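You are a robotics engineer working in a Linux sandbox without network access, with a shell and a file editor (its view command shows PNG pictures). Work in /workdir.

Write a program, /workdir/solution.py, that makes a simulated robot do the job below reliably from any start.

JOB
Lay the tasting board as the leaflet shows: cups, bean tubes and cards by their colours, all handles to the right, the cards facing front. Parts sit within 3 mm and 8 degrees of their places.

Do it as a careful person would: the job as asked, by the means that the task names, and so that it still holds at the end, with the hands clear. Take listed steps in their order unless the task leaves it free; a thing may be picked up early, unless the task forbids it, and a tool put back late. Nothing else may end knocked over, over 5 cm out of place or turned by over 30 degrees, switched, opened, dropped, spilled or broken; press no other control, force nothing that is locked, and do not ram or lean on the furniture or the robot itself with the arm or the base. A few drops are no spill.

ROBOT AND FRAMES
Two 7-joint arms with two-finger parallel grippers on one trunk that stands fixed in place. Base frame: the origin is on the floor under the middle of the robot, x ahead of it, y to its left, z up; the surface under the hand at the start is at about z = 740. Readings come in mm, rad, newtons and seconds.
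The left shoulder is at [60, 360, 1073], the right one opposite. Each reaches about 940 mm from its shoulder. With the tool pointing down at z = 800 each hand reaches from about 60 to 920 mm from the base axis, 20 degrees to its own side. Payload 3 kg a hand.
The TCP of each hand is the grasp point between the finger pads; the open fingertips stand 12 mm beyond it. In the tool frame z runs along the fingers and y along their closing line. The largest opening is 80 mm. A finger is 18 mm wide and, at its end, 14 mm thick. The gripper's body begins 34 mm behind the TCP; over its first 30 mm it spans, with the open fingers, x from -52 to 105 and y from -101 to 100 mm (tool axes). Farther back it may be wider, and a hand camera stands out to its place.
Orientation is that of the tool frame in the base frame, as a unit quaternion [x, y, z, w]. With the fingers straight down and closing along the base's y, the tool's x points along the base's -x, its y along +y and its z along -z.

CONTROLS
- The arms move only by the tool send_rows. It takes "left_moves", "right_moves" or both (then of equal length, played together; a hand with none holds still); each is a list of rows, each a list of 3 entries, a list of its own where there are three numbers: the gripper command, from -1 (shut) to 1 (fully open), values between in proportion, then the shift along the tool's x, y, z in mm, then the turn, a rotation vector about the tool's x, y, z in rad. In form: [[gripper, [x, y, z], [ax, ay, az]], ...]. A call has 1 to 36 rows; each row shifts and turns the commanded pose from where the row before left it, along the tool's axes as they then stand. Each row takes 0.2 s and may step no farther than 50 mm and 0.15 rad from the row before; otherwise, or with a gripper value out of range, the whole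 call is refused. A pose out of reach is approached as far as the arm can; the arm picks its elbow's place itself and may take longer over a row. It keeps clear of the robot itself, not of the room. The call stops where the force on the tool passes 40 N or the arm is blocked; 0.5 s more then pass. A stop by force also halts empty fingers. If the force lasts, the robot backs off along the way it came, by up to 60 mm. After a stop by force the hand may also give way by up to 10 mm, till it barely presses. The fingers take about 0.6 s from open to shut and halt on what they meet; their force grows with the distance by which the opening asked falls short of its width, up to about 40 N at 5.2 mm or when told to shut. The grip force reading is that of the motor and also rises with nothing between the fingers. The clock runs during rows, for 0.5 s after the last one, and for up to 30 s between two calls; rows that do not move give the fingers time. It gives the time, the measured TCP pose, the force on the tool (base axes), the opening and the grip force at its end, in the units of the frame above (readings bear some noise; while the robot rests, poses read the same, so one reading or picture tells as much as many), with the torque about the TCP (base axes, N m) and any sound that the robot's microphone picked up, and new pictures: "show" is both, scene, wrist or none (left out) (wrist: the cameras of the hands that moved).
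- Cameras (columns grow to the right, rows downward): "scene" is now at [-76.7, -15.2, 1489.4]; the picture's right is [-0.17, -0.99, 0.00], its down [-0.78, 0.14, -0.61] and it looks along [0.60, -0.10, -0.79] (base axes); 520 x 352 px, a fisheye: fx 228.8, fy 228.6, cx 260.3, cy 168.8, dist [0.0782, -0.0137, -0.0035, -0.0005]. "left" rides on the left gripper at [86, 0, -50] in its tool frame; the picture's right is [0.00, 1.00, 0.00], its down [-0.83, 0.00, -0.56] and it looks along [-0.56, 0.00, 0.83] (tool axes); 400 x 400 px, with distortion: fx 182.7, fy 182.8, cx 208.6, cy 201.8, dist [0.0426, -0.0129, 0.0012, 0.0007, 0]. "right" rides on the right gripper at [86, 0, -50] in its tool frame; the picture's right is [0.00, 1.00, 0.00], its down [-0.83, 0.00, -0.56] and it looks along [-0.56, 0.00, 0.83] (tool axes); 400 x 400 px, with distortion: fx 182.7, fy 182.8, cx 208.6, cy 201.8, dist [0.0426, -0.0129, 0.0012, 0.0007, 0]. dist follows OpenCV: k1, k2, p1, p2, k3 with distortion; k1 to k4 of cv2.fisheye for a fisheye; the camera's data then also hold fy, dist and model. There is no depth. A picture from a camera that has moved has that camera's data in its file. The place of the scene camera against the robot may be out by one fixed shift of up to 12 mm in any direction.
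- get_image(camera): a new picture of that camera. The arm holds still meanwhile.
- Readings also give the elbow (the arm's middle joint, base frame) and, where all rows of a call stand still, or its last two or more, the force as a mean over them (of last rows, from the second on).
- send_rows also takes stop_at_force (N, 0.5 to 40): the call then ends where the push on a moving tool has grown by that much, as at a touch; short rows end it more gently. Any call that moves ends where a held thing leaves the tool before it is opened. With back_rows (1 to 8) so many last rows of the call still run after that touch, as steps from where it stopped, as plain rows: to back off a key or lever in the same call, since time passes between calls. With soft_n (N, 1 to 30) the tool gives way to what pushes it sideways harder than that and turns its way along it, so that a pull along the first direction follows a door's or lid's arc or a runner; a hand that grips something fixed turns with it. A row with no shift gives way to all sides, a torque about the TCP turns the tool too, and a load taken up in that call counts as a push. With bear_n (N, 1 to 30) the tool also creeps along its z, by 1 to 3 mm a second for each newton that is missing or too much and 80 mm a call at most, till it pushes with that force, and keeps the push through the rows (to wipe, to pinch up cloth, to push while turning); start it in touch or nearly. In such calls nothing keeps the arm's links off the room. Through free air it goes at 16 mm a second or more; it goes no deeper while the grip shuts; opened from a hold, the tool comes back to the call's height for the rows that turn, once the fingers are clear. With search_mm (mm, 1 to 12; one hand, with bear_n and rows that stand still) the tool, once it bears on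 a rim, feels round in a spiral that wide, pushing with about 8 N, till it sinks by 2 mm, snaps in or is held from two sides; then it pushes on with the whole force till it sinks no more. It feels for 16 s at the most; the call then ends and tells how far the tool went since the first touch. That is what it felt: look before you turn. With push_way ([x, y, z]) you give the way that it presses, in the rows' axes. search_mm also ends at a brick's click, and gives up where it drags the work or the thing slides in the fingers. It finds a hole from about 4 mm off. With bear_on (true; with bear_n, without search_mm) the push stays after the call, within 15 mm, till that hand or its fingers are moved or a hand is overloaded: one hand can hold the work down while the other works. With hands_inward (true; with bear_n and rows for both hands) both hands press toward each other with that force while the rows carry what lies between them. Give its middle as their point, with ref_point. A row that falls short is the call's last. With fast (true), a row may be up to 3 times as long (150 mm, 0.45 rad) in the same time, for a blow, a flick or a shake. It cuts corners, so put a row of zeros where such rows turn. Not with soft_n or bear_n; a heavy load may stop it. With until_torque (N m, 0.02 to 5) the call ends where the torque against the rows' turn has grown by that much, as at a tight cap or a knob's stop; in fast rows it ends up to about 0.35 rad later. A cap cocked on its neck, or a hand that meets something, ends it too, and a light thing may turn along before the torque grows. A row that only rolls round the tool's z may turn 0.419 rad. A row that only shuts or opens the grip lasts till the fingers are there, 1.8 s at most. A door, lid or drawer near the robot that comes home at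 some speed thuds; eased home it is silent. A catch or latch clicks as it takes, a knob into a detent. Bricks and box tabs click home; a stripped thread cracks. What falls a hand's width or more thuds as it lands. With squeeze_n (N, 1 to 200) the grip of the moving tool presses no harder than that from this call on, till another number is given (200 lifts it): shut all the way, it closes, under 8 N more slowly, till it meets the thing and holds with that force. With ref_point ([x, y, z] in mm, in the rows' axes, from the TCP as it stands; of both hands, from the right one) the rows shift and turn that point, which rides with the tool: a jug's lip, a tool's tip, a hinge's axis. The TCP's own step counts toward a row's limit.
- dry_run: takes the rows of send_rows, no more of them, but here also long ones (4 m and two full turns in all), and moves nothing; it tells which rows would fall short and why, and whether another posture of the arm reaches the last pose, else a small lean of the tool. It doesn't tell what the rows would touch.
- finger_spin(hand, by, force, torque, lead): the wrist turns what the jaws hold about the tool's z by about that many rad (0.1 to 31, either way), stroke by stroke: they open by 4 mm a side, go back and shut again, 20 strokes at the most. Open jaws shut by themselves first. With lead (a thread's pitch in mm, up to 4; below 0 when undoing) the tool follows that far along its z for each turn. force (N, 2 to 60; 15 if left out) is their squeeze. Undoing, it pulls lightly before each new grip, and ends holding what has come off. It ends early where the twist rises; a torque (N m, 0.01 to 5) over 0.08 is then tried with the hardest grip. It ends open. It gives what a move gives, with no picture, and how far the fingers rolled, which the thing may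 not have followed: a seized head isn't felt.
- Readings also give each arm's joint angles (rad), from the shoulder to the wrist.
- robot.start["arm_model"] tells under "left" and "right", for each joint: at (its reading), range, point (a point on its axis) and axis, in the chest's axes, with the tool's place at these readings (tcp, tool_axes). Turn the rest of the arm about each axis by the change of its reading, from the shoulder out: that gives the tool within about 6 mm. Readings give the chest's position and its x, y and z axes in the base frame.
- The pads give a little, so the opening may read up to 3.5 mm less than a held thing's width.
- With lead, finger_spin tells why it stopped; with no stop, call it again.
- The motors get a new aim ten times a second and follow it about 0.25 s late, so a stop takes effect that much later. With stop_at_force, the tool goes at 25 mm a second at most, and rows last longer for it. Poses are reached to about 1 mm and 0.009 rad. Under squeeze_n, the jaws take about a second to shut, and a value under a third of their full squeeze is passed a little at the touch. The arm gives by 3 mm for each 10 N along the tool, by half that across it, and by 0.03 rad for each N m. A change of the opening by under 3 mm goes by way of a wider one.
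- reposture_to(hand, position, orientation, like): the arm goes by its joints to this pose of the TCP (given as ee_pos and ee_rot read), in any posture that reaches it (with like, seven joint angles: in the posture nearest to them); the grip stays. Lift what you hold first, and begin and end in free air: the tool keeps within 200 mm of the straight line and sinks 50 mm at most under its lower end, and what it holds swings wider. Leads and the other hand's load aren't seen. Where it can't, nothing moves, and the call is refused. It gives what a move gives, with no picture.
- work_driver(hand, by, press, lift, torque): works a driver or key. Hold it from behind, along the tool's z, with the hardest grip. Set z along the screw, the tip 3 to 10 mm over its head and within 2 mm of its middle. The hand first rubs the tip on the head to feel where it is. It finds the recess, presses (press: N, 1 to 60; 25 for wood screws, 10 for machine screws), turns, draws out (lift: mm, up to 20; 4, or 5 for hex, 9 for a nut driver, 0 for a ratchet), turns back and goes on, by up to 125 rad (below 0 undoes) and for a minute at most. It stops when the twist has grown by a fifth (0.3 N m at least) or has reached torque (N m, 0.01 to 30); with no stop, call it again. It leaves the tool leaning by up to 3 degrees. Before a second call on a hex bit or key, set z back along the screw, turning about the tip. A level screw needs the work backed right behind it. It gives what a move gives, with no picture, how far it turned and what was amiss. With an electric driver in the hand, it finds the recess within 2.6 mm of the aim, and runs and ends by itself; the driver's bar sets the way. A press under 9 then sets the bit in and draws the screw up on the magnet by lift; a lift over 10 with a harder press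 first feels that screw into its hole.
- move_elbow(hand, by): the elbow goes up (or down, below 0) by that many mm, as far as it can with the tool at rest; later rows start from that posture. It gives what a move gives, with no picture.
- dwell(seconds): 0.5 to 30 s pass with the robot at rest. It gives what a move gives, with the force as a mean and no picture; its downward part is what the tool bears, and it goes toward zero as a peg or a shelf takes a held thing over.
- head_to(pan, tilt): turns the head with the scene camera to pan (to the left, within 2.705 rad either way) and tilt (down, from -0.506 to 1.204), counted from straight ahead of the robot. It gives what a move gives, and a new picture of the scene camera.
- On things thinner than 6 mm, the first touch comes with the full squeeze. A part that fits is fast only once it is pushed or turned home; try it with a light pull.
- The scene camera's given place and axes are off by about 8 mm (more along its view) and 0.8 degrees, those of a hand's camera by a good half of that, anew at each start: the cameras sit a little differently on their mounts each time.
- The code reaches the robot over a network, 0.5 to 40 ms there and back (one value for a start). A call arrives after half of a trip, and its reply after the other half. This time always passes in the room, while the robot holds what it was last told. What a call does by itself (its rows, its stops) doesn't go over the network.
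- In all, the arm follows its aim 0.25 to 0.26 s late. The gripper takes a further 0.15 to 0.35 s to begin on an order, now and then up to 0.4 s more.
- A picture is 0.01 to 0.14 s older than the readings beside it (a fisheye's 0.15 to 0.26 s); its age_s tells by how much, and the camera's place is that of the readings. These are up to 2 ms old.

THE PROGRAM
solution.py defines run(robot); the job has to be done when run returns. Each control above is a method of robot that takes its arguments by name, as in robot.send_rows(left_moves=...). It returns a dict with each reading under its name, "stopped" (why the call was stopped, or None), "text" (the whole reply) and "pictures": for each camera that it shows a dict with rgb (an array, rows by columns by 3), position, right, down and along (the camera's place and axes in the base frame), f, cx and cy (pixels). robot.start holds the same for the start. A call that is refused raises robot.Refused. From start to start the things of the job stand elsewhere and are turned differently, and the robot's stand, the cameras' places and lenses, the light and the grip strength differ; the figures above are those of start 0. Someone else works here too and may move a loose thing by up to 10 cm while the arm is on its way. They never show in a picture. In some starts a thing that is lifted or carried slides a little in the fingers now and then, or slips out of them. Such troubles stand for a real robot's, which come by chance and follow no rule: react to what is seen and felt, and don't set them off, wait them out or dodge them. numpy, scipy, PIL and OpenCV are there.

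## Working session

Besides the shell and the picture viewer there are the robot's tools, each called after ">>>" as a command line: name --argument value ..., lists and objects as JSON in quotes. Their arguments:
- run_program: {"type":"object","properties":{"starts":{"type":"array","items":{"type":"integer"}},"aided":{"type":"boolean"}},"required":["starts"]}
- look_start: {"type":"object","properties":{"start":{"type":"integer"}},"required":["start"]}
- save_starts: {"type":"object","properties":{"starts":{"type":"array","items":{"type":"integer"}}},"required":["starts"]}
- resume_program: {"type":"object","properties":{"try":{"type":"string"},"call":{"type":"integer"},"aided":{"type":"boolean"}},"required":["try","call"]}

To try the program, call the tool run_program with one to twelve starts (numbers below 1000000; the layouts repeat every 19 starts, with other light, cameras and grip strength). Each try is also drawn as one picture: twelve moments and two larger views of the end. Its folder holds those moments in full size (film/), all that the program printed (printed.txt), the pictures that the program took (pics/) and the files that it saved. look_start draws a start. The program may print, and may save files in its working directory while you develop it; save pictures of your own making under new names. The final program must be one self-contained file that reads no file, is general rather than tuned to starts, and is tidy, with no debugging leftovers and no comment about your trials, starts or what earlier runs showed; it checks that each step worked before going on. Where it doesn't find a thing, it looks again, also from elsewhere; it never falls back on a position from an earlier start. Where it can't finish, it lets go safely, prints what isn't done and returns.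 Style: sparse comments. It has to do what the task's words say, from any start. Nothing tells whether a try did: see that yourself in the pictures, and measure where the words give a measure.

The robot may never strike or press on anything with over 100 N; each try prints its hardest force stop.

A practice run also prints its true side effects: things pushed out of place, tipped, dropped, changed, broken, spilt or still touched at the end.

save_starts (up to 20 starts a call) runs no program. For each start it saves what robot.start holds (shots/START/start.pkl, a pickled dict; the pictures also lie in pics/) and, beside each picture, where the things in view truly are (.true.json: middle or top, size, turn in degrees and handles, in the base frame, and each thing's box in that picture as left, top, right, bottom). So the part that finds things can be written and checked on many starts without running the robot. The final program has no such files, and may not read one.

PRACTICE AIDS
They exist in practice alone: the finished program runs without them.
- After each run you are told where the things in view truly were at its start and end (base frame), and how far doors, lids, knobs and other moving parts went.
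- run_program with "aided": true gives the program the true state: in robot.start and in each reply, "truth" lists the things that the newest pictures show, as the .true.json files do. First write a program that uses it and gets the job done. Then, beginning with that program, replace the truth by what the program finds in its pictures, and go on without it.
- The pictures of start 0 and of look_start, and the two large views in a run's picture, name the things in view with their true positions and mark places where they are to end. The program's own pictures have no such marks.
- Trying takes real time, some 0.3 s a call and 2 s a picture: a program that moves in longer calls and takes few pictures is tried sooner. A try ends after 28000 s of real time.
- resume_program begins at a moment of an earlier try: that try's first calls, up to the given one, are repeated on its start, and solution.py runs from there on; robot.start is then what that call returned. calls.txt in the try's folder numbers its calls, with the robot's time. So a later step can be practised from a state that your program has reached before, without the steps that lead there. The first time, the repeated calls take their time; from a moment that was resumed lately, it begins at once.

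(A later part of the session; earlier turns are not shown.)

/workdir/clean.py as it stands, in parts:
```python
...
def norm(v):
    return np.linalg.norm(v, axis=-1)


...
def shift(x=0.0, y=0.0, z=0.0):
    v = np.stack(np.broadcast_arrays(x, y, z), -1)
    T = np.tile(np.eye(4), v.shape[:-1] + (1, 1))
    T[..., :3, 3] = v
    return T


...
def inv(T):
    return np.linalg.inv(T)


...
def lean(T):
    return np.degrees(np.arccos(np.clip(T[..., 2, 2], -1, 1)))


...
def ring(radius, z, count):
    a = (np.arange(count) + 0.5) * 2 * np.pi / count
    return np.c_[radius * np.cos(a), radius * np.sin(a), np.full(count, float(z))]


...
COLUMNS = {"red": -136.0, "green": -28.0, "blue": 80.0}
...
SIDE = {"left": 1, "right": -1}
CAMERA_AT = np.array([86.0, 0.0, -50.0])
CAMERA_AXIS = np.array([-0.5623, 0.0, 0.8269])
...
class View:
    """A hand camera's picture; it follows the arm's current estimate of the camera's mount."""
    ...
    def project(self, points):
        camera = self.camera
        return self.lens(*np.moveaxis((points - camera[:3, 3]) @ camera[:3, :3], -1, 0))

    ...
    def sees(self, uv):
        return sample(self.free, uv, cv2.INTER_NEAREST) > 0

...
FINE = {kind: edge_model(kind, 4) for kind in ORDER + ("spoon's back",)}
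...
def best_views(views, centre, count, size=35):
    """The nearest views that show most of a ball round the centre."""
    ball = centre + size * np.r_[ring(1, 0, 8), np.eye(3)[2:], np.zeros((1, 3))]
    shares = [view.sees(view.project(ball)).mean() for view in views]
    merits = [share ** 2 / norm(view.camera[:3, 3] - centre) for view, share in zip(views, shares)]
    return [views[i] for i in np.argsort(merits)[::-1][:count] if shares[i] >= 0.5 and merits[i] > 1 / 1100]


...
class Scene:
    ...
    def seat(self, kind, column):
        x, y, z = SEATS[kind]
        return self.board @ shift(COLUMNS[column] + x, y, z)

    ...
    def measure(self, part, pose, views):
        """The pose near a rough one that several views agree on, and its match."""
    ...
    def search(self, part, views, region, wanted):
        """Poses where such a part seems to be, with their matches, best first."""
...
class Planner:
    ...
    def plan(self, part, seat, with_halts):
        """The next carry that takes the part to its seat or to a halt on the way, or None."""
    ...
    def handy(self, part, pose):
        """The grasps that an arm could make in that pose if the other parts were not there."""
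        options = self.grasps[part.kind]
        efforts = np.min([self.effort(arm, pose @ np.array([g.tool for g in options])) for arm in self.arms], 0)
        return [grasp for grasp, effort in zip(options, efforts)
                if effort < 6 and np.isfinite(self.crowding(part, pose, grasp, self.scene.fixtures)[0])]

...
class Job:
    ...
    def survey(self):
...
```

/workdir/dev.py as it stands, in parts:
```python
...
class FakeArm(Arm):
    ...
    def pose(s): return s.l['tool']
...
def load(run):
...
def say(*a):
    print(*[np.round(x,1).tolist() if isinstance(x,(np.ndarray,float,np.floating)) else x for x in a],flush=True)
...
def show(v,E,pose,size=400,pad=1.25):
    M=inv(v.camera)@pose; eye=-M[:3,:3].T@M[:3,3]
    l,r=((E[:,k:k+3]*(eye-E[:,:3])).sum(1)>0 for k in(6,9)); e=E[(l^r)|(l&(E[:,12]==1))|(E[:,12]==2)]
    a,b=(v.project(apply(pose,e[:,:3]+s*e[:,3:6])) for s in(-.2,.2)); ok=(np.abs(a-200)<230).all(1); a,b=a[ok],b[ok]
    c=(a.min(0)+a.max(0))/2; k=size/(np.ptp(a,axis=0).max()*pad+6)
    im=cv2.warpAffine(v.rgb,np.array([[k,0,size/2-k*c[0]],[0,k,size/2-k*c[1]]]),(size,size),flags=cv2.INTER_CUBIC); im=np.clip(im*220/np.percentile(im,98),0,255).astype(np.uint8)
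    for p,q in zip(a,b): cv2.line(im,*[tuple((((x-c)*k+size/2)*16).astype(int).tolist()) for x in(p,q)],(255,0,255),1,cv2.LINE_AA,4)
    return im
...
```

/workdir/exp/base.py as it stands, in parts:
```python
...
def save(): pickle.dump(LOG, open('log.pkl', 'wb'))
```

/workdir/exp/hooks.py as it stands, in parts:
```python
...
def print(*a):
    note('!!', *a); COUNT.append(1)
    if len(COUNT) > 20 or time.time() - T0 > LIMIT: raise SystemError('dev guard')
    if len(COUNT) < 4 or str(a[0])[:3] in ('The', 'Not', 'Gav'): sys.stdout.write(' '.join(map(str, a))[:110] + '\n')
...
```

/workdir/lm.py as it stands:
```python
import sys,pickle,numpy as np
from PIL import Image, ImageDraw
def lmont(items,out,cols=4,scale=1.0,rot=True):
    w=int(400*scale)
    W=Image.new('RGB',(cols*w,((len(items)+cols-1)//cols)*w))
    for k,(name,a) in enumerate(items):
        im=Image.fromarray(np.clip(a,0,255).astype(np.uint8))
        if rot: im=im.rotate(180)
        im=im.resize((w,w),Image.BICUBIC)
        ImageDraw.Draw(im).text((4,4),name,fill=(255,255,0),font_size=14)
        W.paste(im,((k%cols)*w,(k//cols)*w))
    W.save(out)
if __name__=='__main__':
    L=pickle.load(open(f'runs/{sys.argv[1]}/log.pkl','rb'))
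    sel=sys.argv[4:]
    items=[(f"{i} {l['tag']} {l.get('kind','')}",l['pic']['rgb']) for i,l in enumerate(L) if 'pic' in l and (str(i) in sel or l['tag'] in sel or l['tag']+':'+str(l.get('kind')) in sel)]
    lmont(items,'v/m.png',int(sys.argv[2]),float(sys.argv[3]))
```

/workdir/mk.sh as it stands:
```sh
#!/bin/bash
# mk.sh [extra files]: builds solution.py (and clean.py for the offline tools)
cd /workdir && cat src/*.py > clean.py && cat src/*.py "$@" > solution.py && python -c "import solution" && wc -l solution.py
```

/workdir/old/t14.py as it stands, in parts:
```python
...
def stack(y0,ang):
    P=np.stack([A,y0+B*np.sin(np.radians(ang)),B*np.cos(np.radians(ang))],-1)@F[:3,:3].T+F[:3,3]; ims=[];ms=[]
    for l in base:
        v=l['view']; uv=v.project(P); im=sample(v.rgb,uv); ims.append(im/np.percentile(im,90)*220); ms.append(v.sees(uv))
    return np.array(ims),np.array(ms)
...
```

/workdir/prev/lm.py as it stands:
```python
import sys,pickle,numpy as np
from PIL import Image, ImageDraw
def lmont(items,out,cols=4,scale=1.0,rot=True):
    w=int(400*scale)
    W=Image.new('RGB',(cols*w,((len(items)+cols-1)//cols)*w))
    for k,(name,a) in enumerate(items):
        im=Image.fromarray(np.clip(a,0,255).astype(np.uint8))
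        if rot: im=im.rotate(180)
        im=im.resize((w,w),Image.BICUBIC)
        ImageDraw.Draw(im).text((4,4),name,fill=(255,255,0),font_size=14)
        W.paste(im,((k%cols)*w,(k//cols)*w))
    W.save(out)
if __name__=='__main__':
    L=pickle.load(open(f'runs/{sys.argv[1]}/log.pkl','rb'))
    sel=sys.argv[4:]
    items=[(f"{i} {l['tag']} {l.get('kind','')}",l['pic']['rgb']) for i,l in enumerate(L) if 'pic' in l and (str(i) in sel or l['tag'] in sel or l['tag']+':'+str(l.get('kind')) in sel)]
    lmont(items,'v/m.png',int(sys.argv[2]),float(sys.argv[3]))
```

>>> run_program --starts '[45,46,47,48,50,52]' --aided false

```text
start 45: the program ran to its end; ended at 903 s after 586 calls; force stops 0; side effects: none; picture: runs/033_start45/film.png
truly, at the start (base frame, mm): tasting board middle [653.0, 21.0, 752.0], turned -93.0 degrees; red origin card middle [617.0, -268.0, 779.0], turned -90.0 degrees; red bean tube middle [728.0, -347.0, 791.0], turned -90.0 degrees; small water glass middle [524.0, 309.0, 784.0], turned -85.0 degrees; red tasting cup middle [700.0, 428.0, 774.0], turned -65.0 degrees; tasting spoon middle [505.0, -407.0, 759.0], turned 0.0 degrees; green origin card middle [737.0, -268.0, 779.0], turned -90.0 degrees; green bean tube middle [518.0, -348.0, 791.0], turned -90.0 degrees; small water glass middle [622.0, 318.0, 784.0], turned 156.0 degrees; green tasting cup middle [512.0, 410.0, 774.0], turned -100.0 degrees; tasting spoon middle [623.0, -406.0, 759.0], turned 0.0 degrees; blue origin card middle [497.0, -269.0, 779.0], turned -90.0 degrees; blue bean tube middle [623.0, -347.0, 791.0], turned -90.0 degrees; small water glass middle [478.0, 194.0, 776.0], turned -15.0 degrees; blue tasting cup middle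 [611.0, 420.0, 774.0], turned -50.0 degrees; tasting spoon middle [741.0, -406.0, 759.0], turned 0.0 degrees
truly, at the end (base frame, mm): tasting board middle [653.0, 21.0, 752.0], turned -93.0 degrees; red origin card middle [741.0, 154.0, 781.0], turned -93.0 degrees; red bean tube middle [688.0, 129.0, 789.0], turned -47.0 degrees; small water glass middle [680.0, -38.0, 790.0], turned -118.0 degrees; red tasting cup middle [621.0, 156.0, 780.0], turned -93.0 degrees; tasting spoon middle [566.0, 54.0, 764.0], turned -92.0 degrees; green origin card middle [736.0, 46.0, 781.0], turned -93.0 degrees; green bean tube middle [683.0, 21.0, 789.0], turned -62.0 degrees; small water glass middle [690.0, 178.0, 790.0], turned 141.0 degrees; green tasting cup middle [616.0, 48.0, 780.0], turned -93.0 degrees; tasting spoon middle [571.0, 162.0, 764.0], turned -92.0 degrees; blue origin card middle [731.0, -62.0, 781.0], turned -92.0 degrees; blue bean tube middle [678.0, -87.0, 789.0], turned -62.0 degrees; small water glass middle [685.0, 69.0, 790.0], turned -17.0 degrees; blue tasting cup middle [611.0, -60.0, 780.0], turned -93.0 degrees; tasting spoon middle [563.0, -55.0, 764.0], turned -93.0 degrees
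the red card may not be where it should be
the left hand holds nothing
the left arm stopped: stopped in row 14 (left hand): the held thing left the tool; the commanded pose is now the measured one
the right hand holds nothing
the right arm stopped: stopped in row 13 (right hand): the held thing left the tool; the commanded pose is now the measured one
the spoon may not be where it should be
The board is laid.

start 46: the program ran to its end; ended at 881 s after 542 calls; force stops 0; side effects: none; picture: runs/033_start46/film.png
truly, at the start (base frame, mm): tasting board middle [494.0, -56.0, 752.0], turned -90.0 degrees; red origin card middle [490.0, -316.0, 779.0], turned -90.0 degrees; red bean tube middle [580.0, -412.0, 791.0], turned -126.0 degrees; small water glass middle [408.0, 230.0, 784.0], turned -35.0 degrees; red tasting cup middle [546.0, 353.0, 774.0], turned -68.0 degrees; tasting spoon middle [377.0, -454.0, 759.0], turned 0.0 degrees; green origin card middle [610.0, -316.0, 779.0], turned -90.0 degrees; green bean tube middle [390.0, -395.0, 791.0], turned -90.0 degrees; small water glass middle [337.0, -90.0, 776.0], turned 173.0 degrees; green tasting cup middle [357.0, 344.0, 774.0], turned -103.0 degrees; tasting spoon middle [495.0, -454.0, 759.0], turned 0.0 degrees; blue origin card middle [370.0, -316.0, 779.0], turned -90.0 degrees; blue bean tube middle [495.0, -395.0, 791.0], turned -90.0 degrees; small water glass middle [719.0, 216.0, 776.0], turned -127.0 degrees; blue tasting cup middle [456.0, 350.0, 774.0], turned -53.0 degrees; tasting spoon middle [613.0, -454.0, 759.0], turned 0.0 degrees
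truly, at the end (base frame, mm): tasting board middle [494.0, -56.0, 752.0], turned -90.0 degrees; red origin card middle [579.0, 80.0, 781.0], turned -90.0 degrees; red bean tube middle [524.0, 52.0, 789.0], turned -81.0 degrees; small water glass middle [524.0, 102.0, 790.0], turned -49.0 degrees; red tasting cup middle [456.0, 78.0, 780.0], turned -90.0 degrees; tasting spoon middle [407.0, 80.0, 764.0], turned -90.0 degrees; green origin card middle [576.0, -28.0, 781.0], turned -90.0 degrees; green bean tube middle [524.0, -56.0, 789.0], turned -45.0 degrees; small water glass middle [524.0, -5.0, 790.0], turned 173.0 degrees; green tasting cup middle [456.0, -30.0, 780.0], turned -89.0 degrees; tasting spoon middle [408.0, -27.0, 764.0], turned -90.0 degrees; blue origin card middle [576.0, -136.0, 781.0], turned -90.0 degrees; blue bean tube middle [524.0, -163.0, 789.0], turned -60.0 degrees; small water glass middle [719.0, 216.0, 776.0], turned -127.0 degrees; blue tasting cup middle [456.0, -138.0, 780.0], turned -89.0 degrees; tasting spoon middle [407.0, -135.0, 764.0], turned -90.0 degrees
the red card may not be where it should be
no way was found to move the glass
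no way was found to move the glass
no way was found to move the glass
no way was found to move the glass
no way was found to move the glass
no way was found to move the glass
no way was found to move the glass
no way was found to move the glass
no way was found to move the glass
no way was found to move the glass
no way was found to move the glass
no way was found to move the glass
no way was found to move the glass
no way was found to move the glass
no way was found to move the glass
Not done: glass of the blue column

start 47: the program ran to its end; ended at 1081 s after 695 calls; force stops 0; side effects: none; picture: runs/033_start47/film.png
truly, at the start (base frame, mm): tasting board middle [481.0, -7.0, 752.0], turned -90.0 degrees; red origin card middle [490.0, -266.0, 779.0], turned -90.0 degrees; red bean tube middle [600.0, -345.0, 791.0], turned -90.0 degrees; small water glass middle [309.0, 294.0, 784.0], turned 57.0 degrees; red tasting cup middle [534.0, 402.0, 774.0], turned -70.0 degrees; tasting spoon middle [377.0, -404.0, 759.0], turned 0.0 degrees; green origin card middle [610.0, -266.0, 779.0], turned -90.0 degrees; green bean tube middle [390.0, -345.0, 791.0], turned -90.0 degrees; small water glass middle [318.0, 146.0, 776.0], turned -6.0 degrees; green tasting cup middle [345.0, 403.0, 774.0], turned -105.0 degrees; tasting spoon middle [495.0, -404.0, 759.0], turned 0.0 degrees; blue origin card middle [370.0, -266.0, 779.0], turned -90.0 degrees; blue bean tube middle [495.0, -345.0, 791.0], turned -90.0 degrees; small water glass middle [694.0, 282.0, 776.0], turned -170.0 degrees; blue tasting cup middle [444.0, 403.0, 774.0], turned -55.0 degrees; tasting spoon middle [613.0, -404.0, 759.0], turned 0.0 degrees
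truly, at the end (base frame, mm): tasting board middle [481.0, -7.0, 752.0], turned -90.0 degrees; red origin card middle [562.0, 129.0, 781.0], turned -90.0 degrees; red bean tube middle [510.0, 102.0, 789.0], turned -45.0 degrees; small water glass middle [511.0, -65.0, 790.0], turned 11.0 degrees; red tasting cup middle [442.0, 126.0, 780.0], turned -90.0 degrees; tasting spoon middle [393.0, 130.0, 764.0], turned -90.0 degrees; green origin card middle [562.0, 22.0, 781.0], turned -90.0 degrees; green bean tube middle [510.0, -7.0, 789.0], turned -60.0 degrees; small water glass middle [510.0, 152.0, 790.0], turned 10.0 degrees; green tasting cup middle [443.0, 18.0, 780.0], turned -90.0 degrees; tasting spoon middle [394.0, 20.0, 764.0], turned -91.0 degrees; blue origin card middle [562.0, -87.0, 781.0], turned -90.0 degrees; blue bean tube middle [510.0, -116.0, 789.0], turned -60.0 degrees; small water glass middle [510.0, 42.0, 790.0], turned 159.0 degrees; blue tasting cup middle [442.0, -90.0, 780.0], turned -90.0 degrees; tasting spoon middle [393.0, -88.0, 764.0], turned -90.0 degrees
the board may not be where the right hand expects it
the red cup does not go down
the right arm stopped: stopped in row 17 (right hand): the arm was blocked; the commanded pose is now the measured one
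The board is laid.

start 48: the program ran to its end; ended at 886 s after 577 calls; force stops 0; side effects: none; picture: runs/033_start48/film.png
truly, at the start (base frame, mm): tasting board middle [610.0, -40.0, 752.0], turned -90.0 degrees; red origin card middle [600.0, -322.0, 779.0], turned -89.0 degrees; red bean tube middle [711.0, -398.0, 791.0], turned -89.0 degrees; small water glass middle [485.0, 207.0, 784.0], turned 15.0 degrees; red tasting cup middle [660.0, 337.0, 774.0], turned -73.0 degrees; tasting spoon middle [490.0, -463.0, 759.0], turned 1.0 degrees; green origin card middle [720.0, -319.0, 779.0], turned -89.0 degrees; green bean tube middle [501.0, -403.0, 791.0], turned -89.0 degrees; small water glass middle [427.0, -9.0, 776.0], turned 26.0 degrees; green tasting cup middle [471.0, 347.0, 774.0], turned -108.0 degrees; tasting spoon middle [608.0, -460.0, 759.0], turned 1.0 degrees; blue origin card middle [480.0, -325.0, 779.0], turned -89.0 degrees; blue bean tube middle [606.0, -401.0, 791.0], turned -89.0 degrees; small water glass middle [631.0, 236.0, 784.0], turned -93.0 degrees; blue tasting cup middle [570.0, 343.0, 774.0], turned -58.0 degrees; tasting spoon middle [726.0, -457.0, 759.0], turned 1.0 degrees
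truly, at the end (base frame, mm): tasting board middle [610.0, -40.0, 752.0], turned -90.0 degrees; red origin card middle [692.0, 97.0, 781.0], turned -89.0 degrees; red bean tube middle [640.0, 68.0, 789.0], turned -26.0 degrees; small water glass middle [640.0, -98.0, 790.0], turned 0.0 degrees; red tasting cup middle [572.0, 93.0, 780.0], turned -90.0 degrees; tasting spoon middle [523.0, 97.0, 764.0], turned -90.0 degrees; green origin card middle [692.0, -12.0, 781.0], turned -90.0 degrees; green bean tube middle [639.0, -40.0, 789.0], turned -56.0 degrees; small water glass middle [640.0, 10.0, 790.0], turned 41.0 degrees; green tasting cup middle [572.0, -15.0, 780.0], turned -90.0 degrees; tasting spoon middle [523.0, -120.0, 764.0], turned -90.0 degrees; blue origin card middle [692.0, -119.0, 781.0], turned -90.0 degrees; blue bean tube middle [641.0, -148.0, 789.0], turned -58.0 degrees; small water glass middle [640.0, 118.0, 790.0], turned -108.0 degrees; blue tasting cup middle [572.0, -123.0, 780.0], turned -90.0 degrees; tasting spoon middle [522.0, -11.0, 764.0], turned -90.0 degrees
the right hand holds nothing
the right arm stopped: stopped in row 7 (right hand): the held thing left the tool; the commanded pose is now the measured one
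the right hand holds nothing
the right arm stopped: stopped in row 16 (right hand): the held thing left the tool; the commanded pose is now the measured one
the spoon may not be where it should be
The board is laid.

start 50: the program ran to its end; ended at 861 s after 532 calls; force stops 0; side effects: none; picture: runs/033_start50/film.png
truly, at the start (base frame, mm): tasting board middle [513.0, 4.0, 752.0], turned -84.0 degrees; red origin card middle [528.0, -272.0, 779.0], turned -87.0 degrees; red bean tube middle [642.0, -345.0, 791.0], turned -87.0 degrees; small water glass middle [788.0, 359.0, 762.0], turned -83.0 degrees; red tasting cup middle [610.0, 394.0, 774.0], turned -70.0 degrees; tasting spoon middle [422.0, -416.0, 759.0], turned 3.0 degrees; green origin card middle [648.0, -266.0, 779.0], turned -87.0 degrees; green bean tube middle [432.0, -356.0, 791.0], turned -87.0 degrees; small water glass middle [470.0, 581.0, 776.0], turned -165.0 degrees; green tasting cup middle [421.0, 394.0, 774.0], turned -105.0 degrees; tasting spoon middle [540.0, -410.0, 759.0], turned 3.0 degrees; blue origin card middle [408.0, -278.0, 779.0], turned -87.0 degrees; blue bean tube middle [537.0, -351.0, 791.0], turned -87.0 degrees; small water glass middle [610.0, 286.0, 784.0], turned -74.0 degrees; blue tasting cup middle [520.0, 395.0, 774.0], turned -55.0 degrees; tasting spoon middle [658.0, -403.0, 759.0], turned 3.0 degrees
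truly, at the end (base frame, mm): tasting board middle [513.0, 4.0, 752.0], turned -84.0 degrees; red origin card middle [581.0, 147.0, 781.0], turned -84.0 degrees; red bean tube middle [532.0, 114.0, 789.0], turned -37.0 degrees; small water glass middle [548.0, -51.0, 790.0], turned -88.0 degrees; red tasting cup middle [462.0, 133.0, 780.0], turned -84.0 degrees; tasting spoon middle [414.0, 132.0, 764.0], turned -85.0 degrees; green origin card middle [591.0, 40.0, 781.0], turned -84.0 degrees; green bean tube middle [543.0, 6.0, 789.0], turned -51.0 degrees; small water glass middle [538.0, 57.0, 790.0], turned 140.0 degrees; green tasting cup middle [472.0, 25.0, 780.0], turned -84.0 degrees; tasting spoon middle [424.0, 24.0, 764.0], turned -84.0 degrees; blue origin card middle [602.0, -68.0, 781.0], turned -84.0 degrees; blue bean tube middle [553.0, -101.0, 789.0], turned -66.0 degrees; small water glass middle [527.0, 164.0, 790.0], turned -98.0 degrees; blue tasting cup middle [483.0, -82.0, 780.0], turned -85.0 degrees; tasting spoon middle [434.0, -83.0, 764.0], turned -85.0 degrees
the glass may not be where it should be
The board is laid.

start 52: the program ran to its end; ended at 1133 s after 697 calls; force stops 0; side effects: none; picture: runs/033_start52/film.png
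truly, at the start (base frame, mm): tasting board middle [610.0, -40.0, 752.0], turned -90.0 degrees; red origin card middle [595.0, -311.0, 779.0], turned -93.0 degrees; red bean tube middle [701.0, -395.0, 791.0], turned -93.0 degrees; small water glass middle [448.0, -131.0, 776.0], turned 161.0 degrees; red tasting cup middle [682.0, 349.0, 774.0], turned -68.0 degrees; tasting spoon middle [475.0, -443.0, 759.0], turned -3.0 degrees; green origin card middle [715.0, -317.0, 779.0], turned -93.0 degrees; green bean tube middle [491.0, -385.0, 791.0], turned -93.0 degrees; small water glass middle [814.0, 217.0, 776.0], turned -65.0 degrees; green tasting cup middle [472.0, 366.0, 774.0], turned 143.0 degrees; tasting spoon middle [593.0, -449.0, 759.0], turned -3.0 degrees; blue origin card middle [475.0, -305.0, 779.0], turned -93.0 degrees; blue bean tube middle [596.0, -390.0, 791.0], turned -93.0 degrees; small water glass middle [444.0, 66.0, 776.0], turned 23.0 degrees; blue tasting cup middle [592.0, 347.0, 774.0], turned -53.0 degrees; tasting spoon middle [711.0, -455.0, 759.0], turned -3.0 degrees
truly, at the end (base frame, mm): tasting board middle [610.0, -40.0, 752.0], turned -90.0 degrees; red origin card middle [692.0, 97.0, 781.0], turned -90.0 degrees; red bean tube middle [640.0, 68.0, 789.0], turned -48.0 degrees; small water glass middle [641.0, 11.0, 790.0], turned 161.0 degrees; red tasting cup middle [572.0, 94.0, 780.0], turned -90.0 degrees; tasting spoon middle [523.0, 96.0, 764.0], turned -90.0 degrees; green origin card middle [689.0, -12.0, 781.0], turned -90.0 degrees; green bean tube middle [640.0, -40.0, 789.0], turned -63.0 degrees; small water glass middle [640.0, 118.0, 790.0], turned -80.0 degrees; green tasting cup middle [573.0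, -15.0, 780.0], turned -90.0 degrees; tasting spoon middle [523.0, -12.0, 764.0], turned -90.0 degrees; blue origin card middle [695.0, -119.0, 781.0], turned -90.0 degrees; blue bean tube middle [640.0, -147.0, 789.0], turned -63.0 degrees; small water glass middle [640.0, -98.0, 790.0], turned 71.0 degrees; blue tasting cup middle [572.0, -123.0, 780.0], turned -90.0 degrees; tasting spoon middle [524.0, -119.0, 764.0], turned -90.0 degrees
the green card may not be where it should be
the blue card may not be where it should be
the left hand holds nothing
the left arm stopped: stopped in row 11 (left hand): the held thing left the tool; the commanded pose is now the measured one
the left hand holds nothing
the left arm stopped: stopped in row 5 (left hand): the held thing left the tool; the commanded pose is now the measured one
The board is laid.
```

View /workdir/runs/033_start46/film.png

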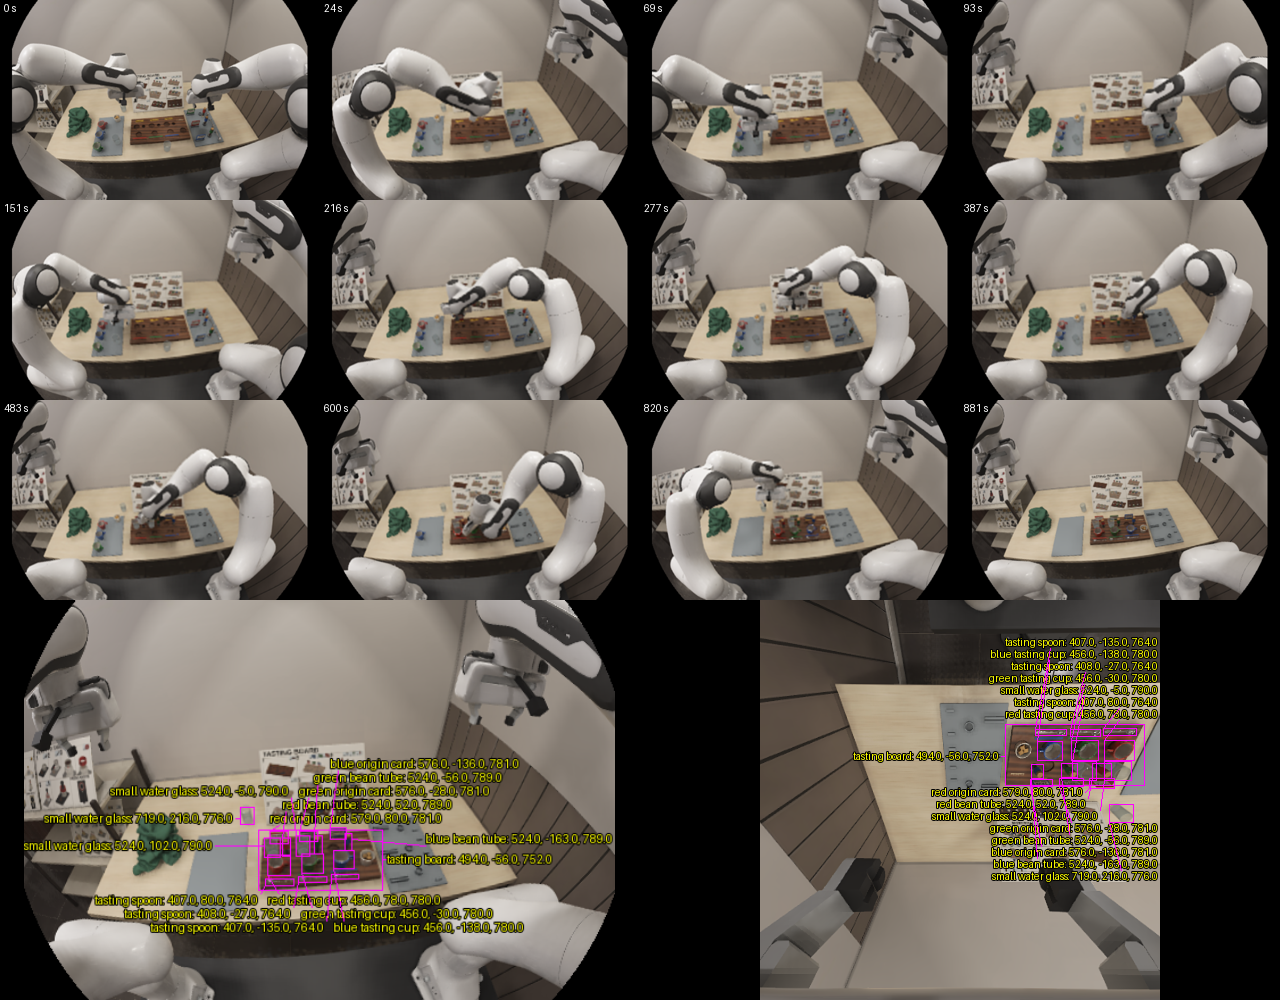

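```bash
cd /workdir && tail -n 20 tp_*.txt; ls runs/033_start46 runs/033_start46/film; ls runs/033_start46/pics | wc -l; cat dev.py
```

```text
==> tp_cup.txt <==
2 [534, -121, 783] r4:10>10 lean79@[411, -165] r4:39>40 lean0@[436, -144] r2:0>0 2s
2 [553, 251, 759] l3:29>50 lean0@[548, 272] l3:15>15 1s
1 [530, 53, 783] r4:32>50 lean0@[436, -4] r2:0>0 1s
2 [587, -137, 783] r4:39>40 0s
0 [536, 67, 783] l3:10>10 lean79@[413, 23] r4:19>60 1s
0 [535, 42, 783] l4:10>10 lean79@[412, -5] r4:19>60 2s
1 [585, 271, 759] l5:39>40 0s
1 [518, 321, 759] l5:49>30 0s
0 [669, 354, 767] l4:29>50 lean0@[572, 272] l2:15>15 1s
0 [548, 83, 783] l3:29>50 lean0@[436, 40] l1:15>15 1s
0 [628, 277, 759] l3:10>10 lean79@[588, 292] l3:29>50 lean0@[572, 272] l2:0>0 4s
2 [556, -115, 783] r3:29>50 lean0@[436, -100] r2:15>15 1s
0 [666, 335, 767] l9:19>60 lean0@[572, 272] l2:0>0 2s
2 [586, -116, 783] r8:32>50 0s
1 [462, 323, 759] l5:39>40 0s
2 [506, 367, 767] l4:29>50 lean0@[544, 272] l3:15>15 1s

==> tp_dish.txt <==
0 [577, -199, 785] r8:15>15 lean85@[431, -215] r7:47>40 3s
0 [806, 255, 761] l5:25>60 0s
0 [600, -210, 785] r11:15>15 lean85@[449, -215] r3:45>40 2s
0 [516, -194, 785] r6:29>60 0s
0 [563, -223, 785] r2:3>3 lean85@[438, -229] r4:45>40 3s
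0 [595, -216, 785] r8:15>15 lean85@[439, -217] r4:45>40 2s
0 [577, -193, 785] r3:35>50 0s
0 [569, -186, 785] r8:15>15 lean85@[419, -197] r8:25>60 3s
0 [816, 267, 761] l6:25>60 0s
0 [556, -243, 785] l8:29>60 0s
0 [576, -162, 785] dig['blue tube'] l9:25>60 3s
0 [590, -16, 785] dig['green tube'] r3:25>60 3s
0 [556, -73, 785] r7:15>15 lean85@[421, -129] r8:25>60 3s
0 [815, 250, 761] l5:25>60 0s
0 [584, -201, 785] r3:45>40 0s
0 [587, -210, 785] r3:25>60 0s

==> tp_glass.txt <==
2 [578, -59, 783] r7:31>60 lean0@[436, -72] r1:0>0 1s
1 [571, 52, 783] l5:57>30 0s
0 [534, 57, 783] l4:37>50 0s
2 [579, -172, 783] r4:57>30 0s
1 [587, 38, 783] r4:1>1 lean87@[435, 12] l6:57>30 3s
1 [552, 123, 783] dig['glass'] l5:37>50 lean0@[436, 16] l1:0>0 6s
0 [486, 113, 783] l6:37>50 0s
1 [595, 25, 783] dig['green tube'] r4:37>50 lean0@[436, -112] r1:0>0 4s
1 [582, 133, 783] l7:47>40 0s
2 [626, -98, 783] l5:57>30 1s
0 [542, -44, 783] r5:57>30 0s
0 [473, 121, 759] l3:37>50 0s
0 [633, 100, 783] l4:47>40 0s
0 [506, 28, 783] l3:37>50 0s
2 [557, -109, 783] r5:1>1 lean87@[441, -100] r6:47>40 3s
0 [569, 135, 783] r4:1>1 lean87@[426, 63] l4:37>50 2s

==> tp_tube.txt <==
2 [609, -288, 758] r6:40>50 0s
1 [565, -39, 774] r5:2>2 lean90@[430, -21] r8:30>60 6s
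1 [603, -153, 774] r4:30>60 0s
0 [691, -89, 774] r6:15>15 lean90@[478, -65] l6:40>50 3s
1 [620, -11, 774] r6:2>2 lean90@[452, -12] l8:40>50 3s
2 [608, -369, 758] dig[] r7:30>60 lean0@[620, -536] r1:0>0 5s
2 [641, -406, 758] r5:40>50 0s
1 [604, -174, 774] r5:2>2 lean90@[432, -135] r8:40>50 3s
2 [675, -407, 758] r5:40>50 0s
1 [663, -150, 774] r6:2>2 lean90@[477, -166] r7:40>50 3s
1 [556, -132, 774] r7:30>60 0s
0 [640, -127, 774] r4:30>60 0s
2 [571, -107, 774] dig['green tube'] r3:2>2 lean90@[393, -119] r8:30>60 lean0@[436, -120] r1:0>0 13s
2 [599, -106, 774] r6:2>2 lean90@[403, -205] r6:40>50 5s
1 [632, -147, 774] r4:30>60 0s
2 [557, -144, 774] r4:2>2 lean90@[453, -127] r6:40>50 3s
runs/033_start46:
calls.txt
film
film.png
pics
printed.txt
solution.py

runs/033_start46/film:
00_0s.png
01_24s.png
02_69s.png
03_93s.png
04_151s.png
05_216s.png
06_277s.png
07_387s.png
08_483s.png
09_600s.png
10_820s.png
11_881s.png
266
import pickle,time,sys,glob
import numpy as np
from lm import lmont
import clean as S
from clean import *
class FakeArm(Arm):
    def __init__(s,name):
        s.name=name; s.side=1 if name=='left' else -1; s.mount=np.eye(4); s.l=None; s.white=0; s.shoulder=np.array([60,360.*s.side,1073.]); s.home=tool_pose((340,400*s.side,1330)); s.aim=s.home; s.opening=80
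    def pose(s): return s.l['tool']
    def width(s): return s.l['width']
    def can_reach(s,*t): return True
def truth_parts(truth):
    out=[]
    for t in truth or []:
        w=t['name'].split(); kind={'pot':'dish'}.get(w[-1],w[-1])
        if kind not in HEIGHT: continue
        T=shift(*t['centre'])@turn(z=t['yaw'])@shift(-9.5 if kind=='cup' else 0,0,-HEIGHT[kind]/2)
        p=Part(kind,w[0] if w[0] in COLUMNS else None,T); p.tilt=t['tilt']; out.append(p)
    return out
def load(run):
    L=pickle.load(open(f'runs/{run}/log.pkl','rb'))
    arms={n:FakeArm(n) for n in('left','right')}
    b=[l for l in L if l['tag']=='board'][0]
    for n in arms: arms[n].mount=b['mounts'][n]
    for l in L:
        if 'pic' in l:
            a=arms[l['hand']]; a.l=l; l['view']=View(l['pic'],a)
    base=[l for l in L if l['tag'] in('cal','survey')]
    board=b['board']
    if run<'013': board,q=fit_board([l['view'] for l in base],board,list(arms.values()),reaches=(3,2))
    for n,a in arms.items(): a.white=colour_cast([l['view'] for l in L if l['tag']=='cal' and l['hand']==n],board)
    parts=[]
    for l in base:
        for n in truth_parts(l['truth']):
            if not any(o.kind==n.kind and gap(o.pose,n.pose)<5 for o in parts): parts.append(n)
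    return L,arms,board,[l['view'] for l in base],parts
def say(*a):
    print(*[np.round(x,1).tolist() if isinstance(x,(np.ndarray,float,np.floating)) else x for x in a],flush=True)
OLD=['009_start0','011_start1','011_start2','011_start5','011_start13']
NEW=['013_start%d'%k for k in (3,4,6,7,8,9,10,12,15,17)]
def show(v,E,pose,size=400,pad=1.25):
    M=inv(v.camera)@pose; eye=-M[:3,:3].T@M[:3,3]
    l,r=((E[:,k:k+3]*(eye-E[:,:3])).sum(1)>0 for k in(6,9)); e=E[(l^r)|(l&(E[:,12]==1))|(E[:,12]==2)]
    a,b=(v.project(apply(pose,e[:,:3]+s*e[:,3:6])) for s in(-.2,.2)); ok=(np.abs(a-200)<230).all(1); a,b=a[ok],b[ok]
    c=(a.min(0)+a.max(0))/2; k=size/(np.ptp(a,axis=0).max()*pad+6)
    im=cv2.warpAffine(v.rgb,np.array([[k,0,size/2-k*c[0]],[0,k,size/2-k*c[1]]]),(size,size),flags=cv2.INTER_CUBIC); im=np.clip(im*220/np.percentile(im,98),0,255).astype(np.uint8)
    for p,q in zip(a,b): cv2.line(im,*[tuple((((x-c)*k+size/2)*16).astype(int).tolist()) for x in(p,q)],(255,0,255),1,cv2.LINE_AA,4)
    return im
def hload(run):
    L=pickle.load(open(f'runs/{run}/log.pkl','rb'))
    arms={n:FakeArm(n) for n in('left','right')}
    b=[l for l in L if l['tag']=='board'][0]
    for n in arms: arms[n].mount=b['mounts'][n]; arms[n].white=b['white'][n]
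    class Lz(dict):
        def __missing__(l,k):
            a=arms[l['hand']]; a.l=l; l['view']=View(l['pic'],a); return l['view']
    L=[Lz(l) for l in L]
    sc=Scene(); sc.board=b['board']
    for l in L:
        if l['tag']=='map': sc.fixtures,sc.inside,sc.bare,sc.open=l['maps']; sc.inside=sc.inside.astype(float); sc.ends=l.get('ends',sc.ends)
    return L,arms,sc
def tr(l,word):
    return [(t['name'],t['centre'],t['yaw'],t['tilt']) for t in l['truth'] or [] if word in t['name']]
def close(path='close.pkl'):
    C=pickle.load(open(path,'rb'))
    class Lz(dict):
        def __missing__(c,k):
            a=FakeArm(c['hand']); a.mount=c['mount']; a.white=c['white']; a.l=c; return View(c['pic'],a)
    return [Lz(c) for c in C]
def spoons():
    for d in pickle.load(open('spoons.pkl','rb')):
        vs=[]
        for c in d['views']:
            a=FakeArm(c['hand']); a.mount=c['mount']; a.white=c['white']; a.l=c; vs.append(View(c['pic'],a))
        t=d['t']; yield dict(d,views=vs,T=shift(*t[1])@turn(z=t[2])@shift(z=-2.6),down=t[3]>90)
```

```bash
cd /workdir && ls runs/033_start46/pics | head -8; cat runs/033_start46/pics/$(ls runs/033_start46/pics | grep json | sed -n 4p); echo; head -30 runs/033_start46/calls.txt | cut -c1-200; cat pre.py; ls runs | grep -E "start(8|27)$"
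```

```text
000_left.json
000_left.png
000_right.json
000_right.png
000_scene.json
000_scene.png
007_left.json
007_left.png
{"position": [406.1, 29.6, 1160.9], "right": [0.0013, 1.0, -0.0026], "down": [0.9382, -0.0003, 0.346], "along": [0.346, -0.0029, -0.9382], "f": 182.7, "cx": 208.6, "cy": 201.8, "fy": 182.8, "dist": [0.0426, -0.0129, 0.0012, 0.0007, 0], "model": "radial", "age_s": 0.041}
1 5.2 s send_rows
2 8.2 s send_rows
3 9.0 s move_elbow
4 12.4 s send_rows
5 12.4 s get_image
6 15.6 s send_rows
7 15.6 s get_image
8 18.6 s send_rows
9 18.6 s get_image
10 24.4 s send_rows
11 24.4 s get_image
12 28.5 s send_rows
13 28.5 s get_image
14 31.5 s send_rows
15 31.5 s get_image
16 35.7 s send_rows
17 39.4 s send_rows
18 39.4 s get_image
19 42.4 s send_rows
20 42.4 s get_image
21 48.1 s send_rows
22 48.1 s get_image
23 52.3 s send_rows
24 52.3 s get_image
25 53.4 s move_elbow
26 56.3 s send_rows
27 56.3 s get_image
28 63.2 s send_rows
29 67.2 s send_rows
30 67.2 s get_image
# pre.py run,run,... [extra.py]: builds a dev solution that skips the survey, using the logged one of the same start
import sys,pickle,zlib,base64,subprocess,numpy as np
K={}
for run in sys.argv[1].split(','):
    L=pickle.load(open(f'runs/{run}/log.pkl','rb'))
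    b=[l for l in L if l['tag']=='board'][0]; m=[l for l in L if l['tag']=='map'][0]; l=[l for l in L if l['tag']=='take'][0]
    K[run]=(b,m,l['parts'],l['board'],[t['centre'] for t in L[0]['truth']][:4])
blob=base64.b85encode(zlib.compress(pickle.dumps(K))).decode()
open('exp/_pre.py','w').write(f'''
import zlib,base64
def _survey(self):
    K=pickle.loads(zlib.decompress(base64.b85decode({blob!r})))
    now=np.array([t['centre'] for t in LOG[0]['truth']][:4])
    self.source=min(K,key=lambda k:np.abs(np.array(K[k][4])-now).sum()); b,m,parts,board,_=K[self.source]
    LOG.extend([b,m]); sc=self.scene; sc.board=board; sc.fixtures,sc.inside,sc.bare,sc.open=m['maps']; sc.inside=sc.inside.astype(float); sc.ends=m['ends']
    for a in self.arms: a.mount=b['mounts'][a.name]; a.white=b['white'][a.name]
    for p,(k,c,T) in zip(sc.parts,parts): p.pose=T
    if hasattr(sc,'note_holders'): sc.note_holders()
    mischief(self)
def mischief(self): pass
Job.survey=_survey
''')
subprocess.run(['./mk.sh','exp/hooks.py','exp/_pre.py']+sys.argv[2:])
013_start8
025_start27
026_start27
031_start27
```

```bash
cd /workdir && export OMP_NUM_THREADS=1 && cat > replay.py <<'EOF'
# replays the survey of a run from its saved pictures: job=replay(run)
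from dev import *
import json
from PIL import Image
MOUNT=shift(*CAMERA_AT); MOUNT[:3,:3]=np.stack([[0,1,0],[-CAMERA_AXIS[2],0,CAMERA_AXIS[0]],CAMERA_AXIS],1)
def shots(run):
    for f in sorted(glob.glob(f'runs/{run}/pics/*.json'),key=lambda f:int(f.split('/')[-1].split('_')[0])):
        n,hand=f.split('/')[-1][:-5].split('_')
        if int(n)==0: continue
        p=json.load(open(f)); p['rgb']=np.array(Image.open(f[:-5]+'.png').convert('RGB'))
        G=shift(*p['position']); G[:3,:3]=Rotation.from_matrix(np.stack([p['right'],p['down'],p['along']],1)).as_matrix()
        yield dict(n=int(n),hand=hand,pic=p,tool=G@inv(MOUNT),width=80)
def replay(run):
    job=Job.__new__(Job); job.arms=[FakeArm(n) for n in SIDE]; job.scene=Scene(); job.planner=Planner(job.scene,job.arms)
    for a in job.arms: a.white=None
    S_=shots(run); job.views=[]
    def pictures(arm,vps):
        out=[]
        for vp in vps:
            l=next(S_); arm.l=l; assert l['hand']==arm.name; out.append(View(l['pic'],arm))
        job.views+=out; return out
    job.pictures=pictures; job.survey(); return job
if __name__=='__main__':
    job=replay(sys.argv[1]); sc=job.scene
    for p in sc.parts: say(str(p),None if p.pose is None else p.pose[:3,3],None if p.pose is None else lean(p.pose))
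    pickle.dump(sc,open('scene.pkl','wb'))
EOF
time python replay.py 033_start46
```

```text
Traceback (most recent call last):
  File "/workdir/replay.py", line 24, in <module>
    job=replay(sys.argv[1]); sc=job.scene
  File "/workdir/replay.py", line 22, in replay
    job.pictures=pictures; job.survey(); return job
                           ~~~~~~~~~~^^
  File "/workdir/clean.py", line 1531, in survey
    self.take_stock(views, scene.open)
    ~~~~~~~~~~~~~~~^^^^^^^^^^^^^^^^^^^
  File "/workdir/clean.py", line 1550, in take_stock
    closer = self.look_round((pose @ middle(group[0].kind))[:3, 3], 190, 55)
  File "/workdir/clean.py", line 1468, in look_round
    return self.pictures(arm, [arm.viewpoint(target, height, 0, -24) for target in targets])
           ~~~~~~~~~~~~~^^^^^^^^^^^^^^^^^^^^^^^^^^^^^^^^^^^^^^^^^^^^^^^^^^^^^^^^^^^^^^^^^^^^
  File "/workdir/replay.py", line 20, in pictures
    l=next(S_); arm.l=l; assert l['hand']==arm.name; out.append(View(l['pic'],arm))
                                ^^^^^^^^^^^^^^^^^^^
AssertionError

real	1m14.968s
user	1m10.068s
sys	0m5.800s
```

```bash
cd /workdir && export OMP_NUM_THREADS=1 && sed -i 's/    job.pictures=pictures; job.survey(); return job/    job.pictures=pictures; job.take_stock=lambda v,r: None; job.survey(); job.rest=S_; del job.take_stock; return job/' replay.py && cat > t_r.py <<'EOF'
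from replay import *
job=replay('033_start46'); sc=job.scene; pl=job.planner
say(sc.board[:3,3],sc.ends,len(sc.fixtures))
g=[p for p in sc.parts if p.kind=='glass'][0]; T,m=sc.measure(g,shift(719,216,740),job.views); g.pose=T; say(T[:3,3],m,lean(T))
d=norm(sc.fixtures[:,:2]-T[:2,3]); say(sc.fixtures[np.argsort(d)[:5]],np.sort(d)[:5])
say(len(pl.handy(g,T)))
for c in COLUMNS:
    p=pl.plan(g,sc.seat('glass',c),True); say(c,p and (p.arm.name,p.cost))
for k in ('card','tube'):
    for p,c in zip([p for p in sc.parts if p.kind==k],COLUMNS): p.pose=sc.seat(k,c)
for c in COLUMNS:
    p=pl.plan(g,sc.seat('glass',c),True); say(c,p and (p.arm.name,p.cost))
pickle.dump(sc,open('scene.pkl','wb'))
for l in job.rest: print(l['n'],l['hand'][0],l['tool'][:3,3].round().astype(int).tolist(),end='; ')
EOF
time python t_r.py | cut -c1-5000
```

```text
[493.5, -55.2, 764.0] [-792.0, 744.0] 4481
[719.0, 216.0, 740.0] 0.0 0.0
[[717.8, 138.7, 798.7], [723.8, 138.8, 809.1], [711.8, 138.6, 788.3], [729.8, 138.9, 819.4], [705.8, 138.5, 777.9]] [77.3, 77.3, 77.8, 77.8, 78.7]
558
red ('left', np.float64(0.7935136992627305))
green ('left', np.float64(1.045438584013124))
blue ('left', np.float64(1.695434867409735))
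red ('left', np.float64(0.7935136992627305))
green ('left', np.float64(1.045438584013124))
blue ('left', np.float64(1.695434867409735))
89 l [477, 270, 866]; 91 l [400, 267, 867]; 93 l [399, 190, 867]; 96 l [478, 191, 867]; 98 l [440, 231, 868]; 102 r [631, -625, 868]; 104 r [554, -623, 867]; 106 r [555, -623, 867]; 108 r [620, -622, 869]; 110 r [593, -622, 869]; 114 l [739, 284, 864]; 116 l [730, 260, 891]; 118 l [721, 187, 949]; 121 l [736, 224, 949]; 123 l [737, 238, 949]; 128 r [487, -317, 877]; 131 r [487, -316, 807]; 136 r [574, 81, 847]; 149 r [574, 80, 878]; 153 l [652, 141, 909]; 155 l [531, 139, 908]; 157 l [532, 21, 908]; 159 l [653, 22, 907]; 161 l [592, 81, 908]; 166 r [610, -316, 876]; 170 r [610, -316, 807]; 175 r [575, -28, 846]; 188 r [575, -27, 878]; 191 r [368, -315, 878]; 195 r [368, -317, 808]; 200 r [573, -134, 847]; 209 r [574, -136, 880]; 213 r [579, -412, 886]; 217 r [579, -411, 815]; 221 r [523, 54, 855]; 230 r [523, 53, 885]; 233 r [392, -394, 889]; 238 r [389, -395, 816]; 242 r [524, -53, 858]; 255 r [523, -55, 884]; 258 r [494, -395, 885]; 262 r [494, -396, 816]; 267 r [522, -163, 855]; 275 r [523, -164, 841]; 288 r [523, -164, 884]; 292 l [400, 232, 877]; 299 l [406, 230, 807]; 304 l [515, 105, 846]; 316 l [523, 103, 883]; 321 r [337, -90, 871]; 328 r [335, -90, 800]; 332 r [523, -5, 849]; 343 r [522, -5, 882]; 347 l [606, 253, 863]; 355 l [607, 255, 780]; 359 l [452, -222, 822]; 368 l [455, -220, 855]; 373 l [541, 361, 865]; 380 l [540, 362, 791]; 384 l [454, 88, 859]; 397 l [453, 89, 867]; 401 r [351, 354, 870]; 408 r [356, 352, 798]; 414 r [452, -21, 839]; 424 r [454, -23, 873]; 428 l [446, 360, 864]; 436 l [449, 358, 793]; 441 l [454, -128, 830]; 453 l [454, -128, 868]; 457 r [416, -454, 862]; 463 r [414, -452, 769]; 467 r [404, 44, 812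]; 479 r [406, 42, 849]; 482 r [532, -453, 864]; 490 r [532, -453, 769]; 494 r [405, -64, 812]; 511 r [406, -65, 852]; 515 r [648, -453, 867]; 520 r [648, -454, 769]; 524 r [404, -171, 824]; 541 r [405, -171, 851]; 546 l [599, 118, 914]; 548 l [449, 118, 914]; 552 r [448, -37, 915]; 554 r [598, -36, 914]; 556 r [600, -204, 914]; 558 r [449, -206, 915]; 562 l [600, 119, 915]; 564 l [449, 118, 915]; 567 r [448, -36, 913]; 569 r [598, -35, 913]; 571 r [598, -205, 913]; 573 r [447, -204, 914]; 577 l [599, 118, 914]; 579 l [449, 118, 915]; 583 r [449, -35, 914]; 585 r [598, -35, 914]; 587 r [599, -205, 914]; 589 r [448, -204, 914]; 
real	0m9.260s
user	0m8.871s
sys	0m0.503s
```

```bash
cd /workdir && export OMP_NUM_THREADS=1 && cat > t_r.py <<'EOF'
from replay import *
job=replay('033_start46'); sc=job.scene; pl=job.planner
g=[p for p in sc.parts if p.kind=='glass'][0]
c=np.array([719,216,776.])
print(len(job.views),[ (v.tool[:3,3].round().astype(int).tolist(), round(v.sees(v.project(c+35*ring(1,0,8))).mean(),2)) for v in job.views])
A={a.name:a for a in job.arms}; V=[]
for l in job.rest:
    if 114<=l['n']<=123: a=A[l['hand']]; a.l=l; V.append(View(l['pic'],a))
T0=shift(719,216,740)
T,m=sc.measure(g,T0,V); say(T[:3,3],m*100,lean(T))
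bv=best_views(job.views,c,5)
ims=[show(v,FINE['glass'],T0,250,2) for v in V+bv]
while len(ims)<10: ims.append(ims[0]*0)
Image.fromarray(np.vstack([np.hstack(ims[:5]),np.hstack(ims[5:])])).save('v/m.png')
for T,m in sc.search(g,job.views,sc.open,3): say(T[:3,3],m*100,lean(T))
EOF
time python t_r.py | cut -c1-5000
```

```text
31 [([477, 29, 1092], np.float64(0.25)), ([487, -59, 944], np.float64(0.0)), ([468, -36, 934], np.float64(0.0)), ([479, -48, 934], np.float64(0.0)), ([354, 7, 953], np.float64(0.5)), ([495, 0, 884], np.float64(0.0)), ([487, -59, 943], np.float64(0.0)), ([464, -48, 934], np.float64(0.0)), ([478, -72, 935], np.float64(0.0)), ([353, -128, 954], np.float64(1.0)), ([496, -120, 884], np.float64(0.0)), ([362, 16, 908], np.float64(0.0)), ([360, 164, 907], np.float64(0.0)), ([499, 224, 906], np.float64(0.25)), ([650, 194, 906], np.float64(1.0)), ([660, 335, 907], np.float64(0.5)), ([651, 476, 907], np.float64(0.38)), ([498, 486, 906], np.float64(0.0)), ([501, 356, 906], np.float64(0.12)), ([359, 316, 908], np.float64(0.0)), ([360, 455, 908], np.float64(0.0)), ([361, -125, 906], np.float64(0.0)), ([359, -275, 907], np.float64(0.0)), ([500, -334, 908], np.float64(0.0)), ([649, -306, 908], np.float64(0.0)), ([659, -446, 908], np.float64(0.0)), ([649, -586, 907], np.float64(0.0)), ([500, -595, 909], np.float64(0.0)), ([500, -465, 907], np.float64(0.0)), ([361, -425, 906], np.float64(0.0)), ([360, -567, 907], np.float64(0.0))]
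[718.3, 216.1, 740.0] 116.3 0.0
[336.2, -90.1, 740.0] 87.9 0.0
[525.1, -792.1, 759.2] 73.5 87.1
[407.0, 230.1, 748.0] 70.9 0.0
real	0m48.612s
user	0m44.451s
sys	0m4.902s
```

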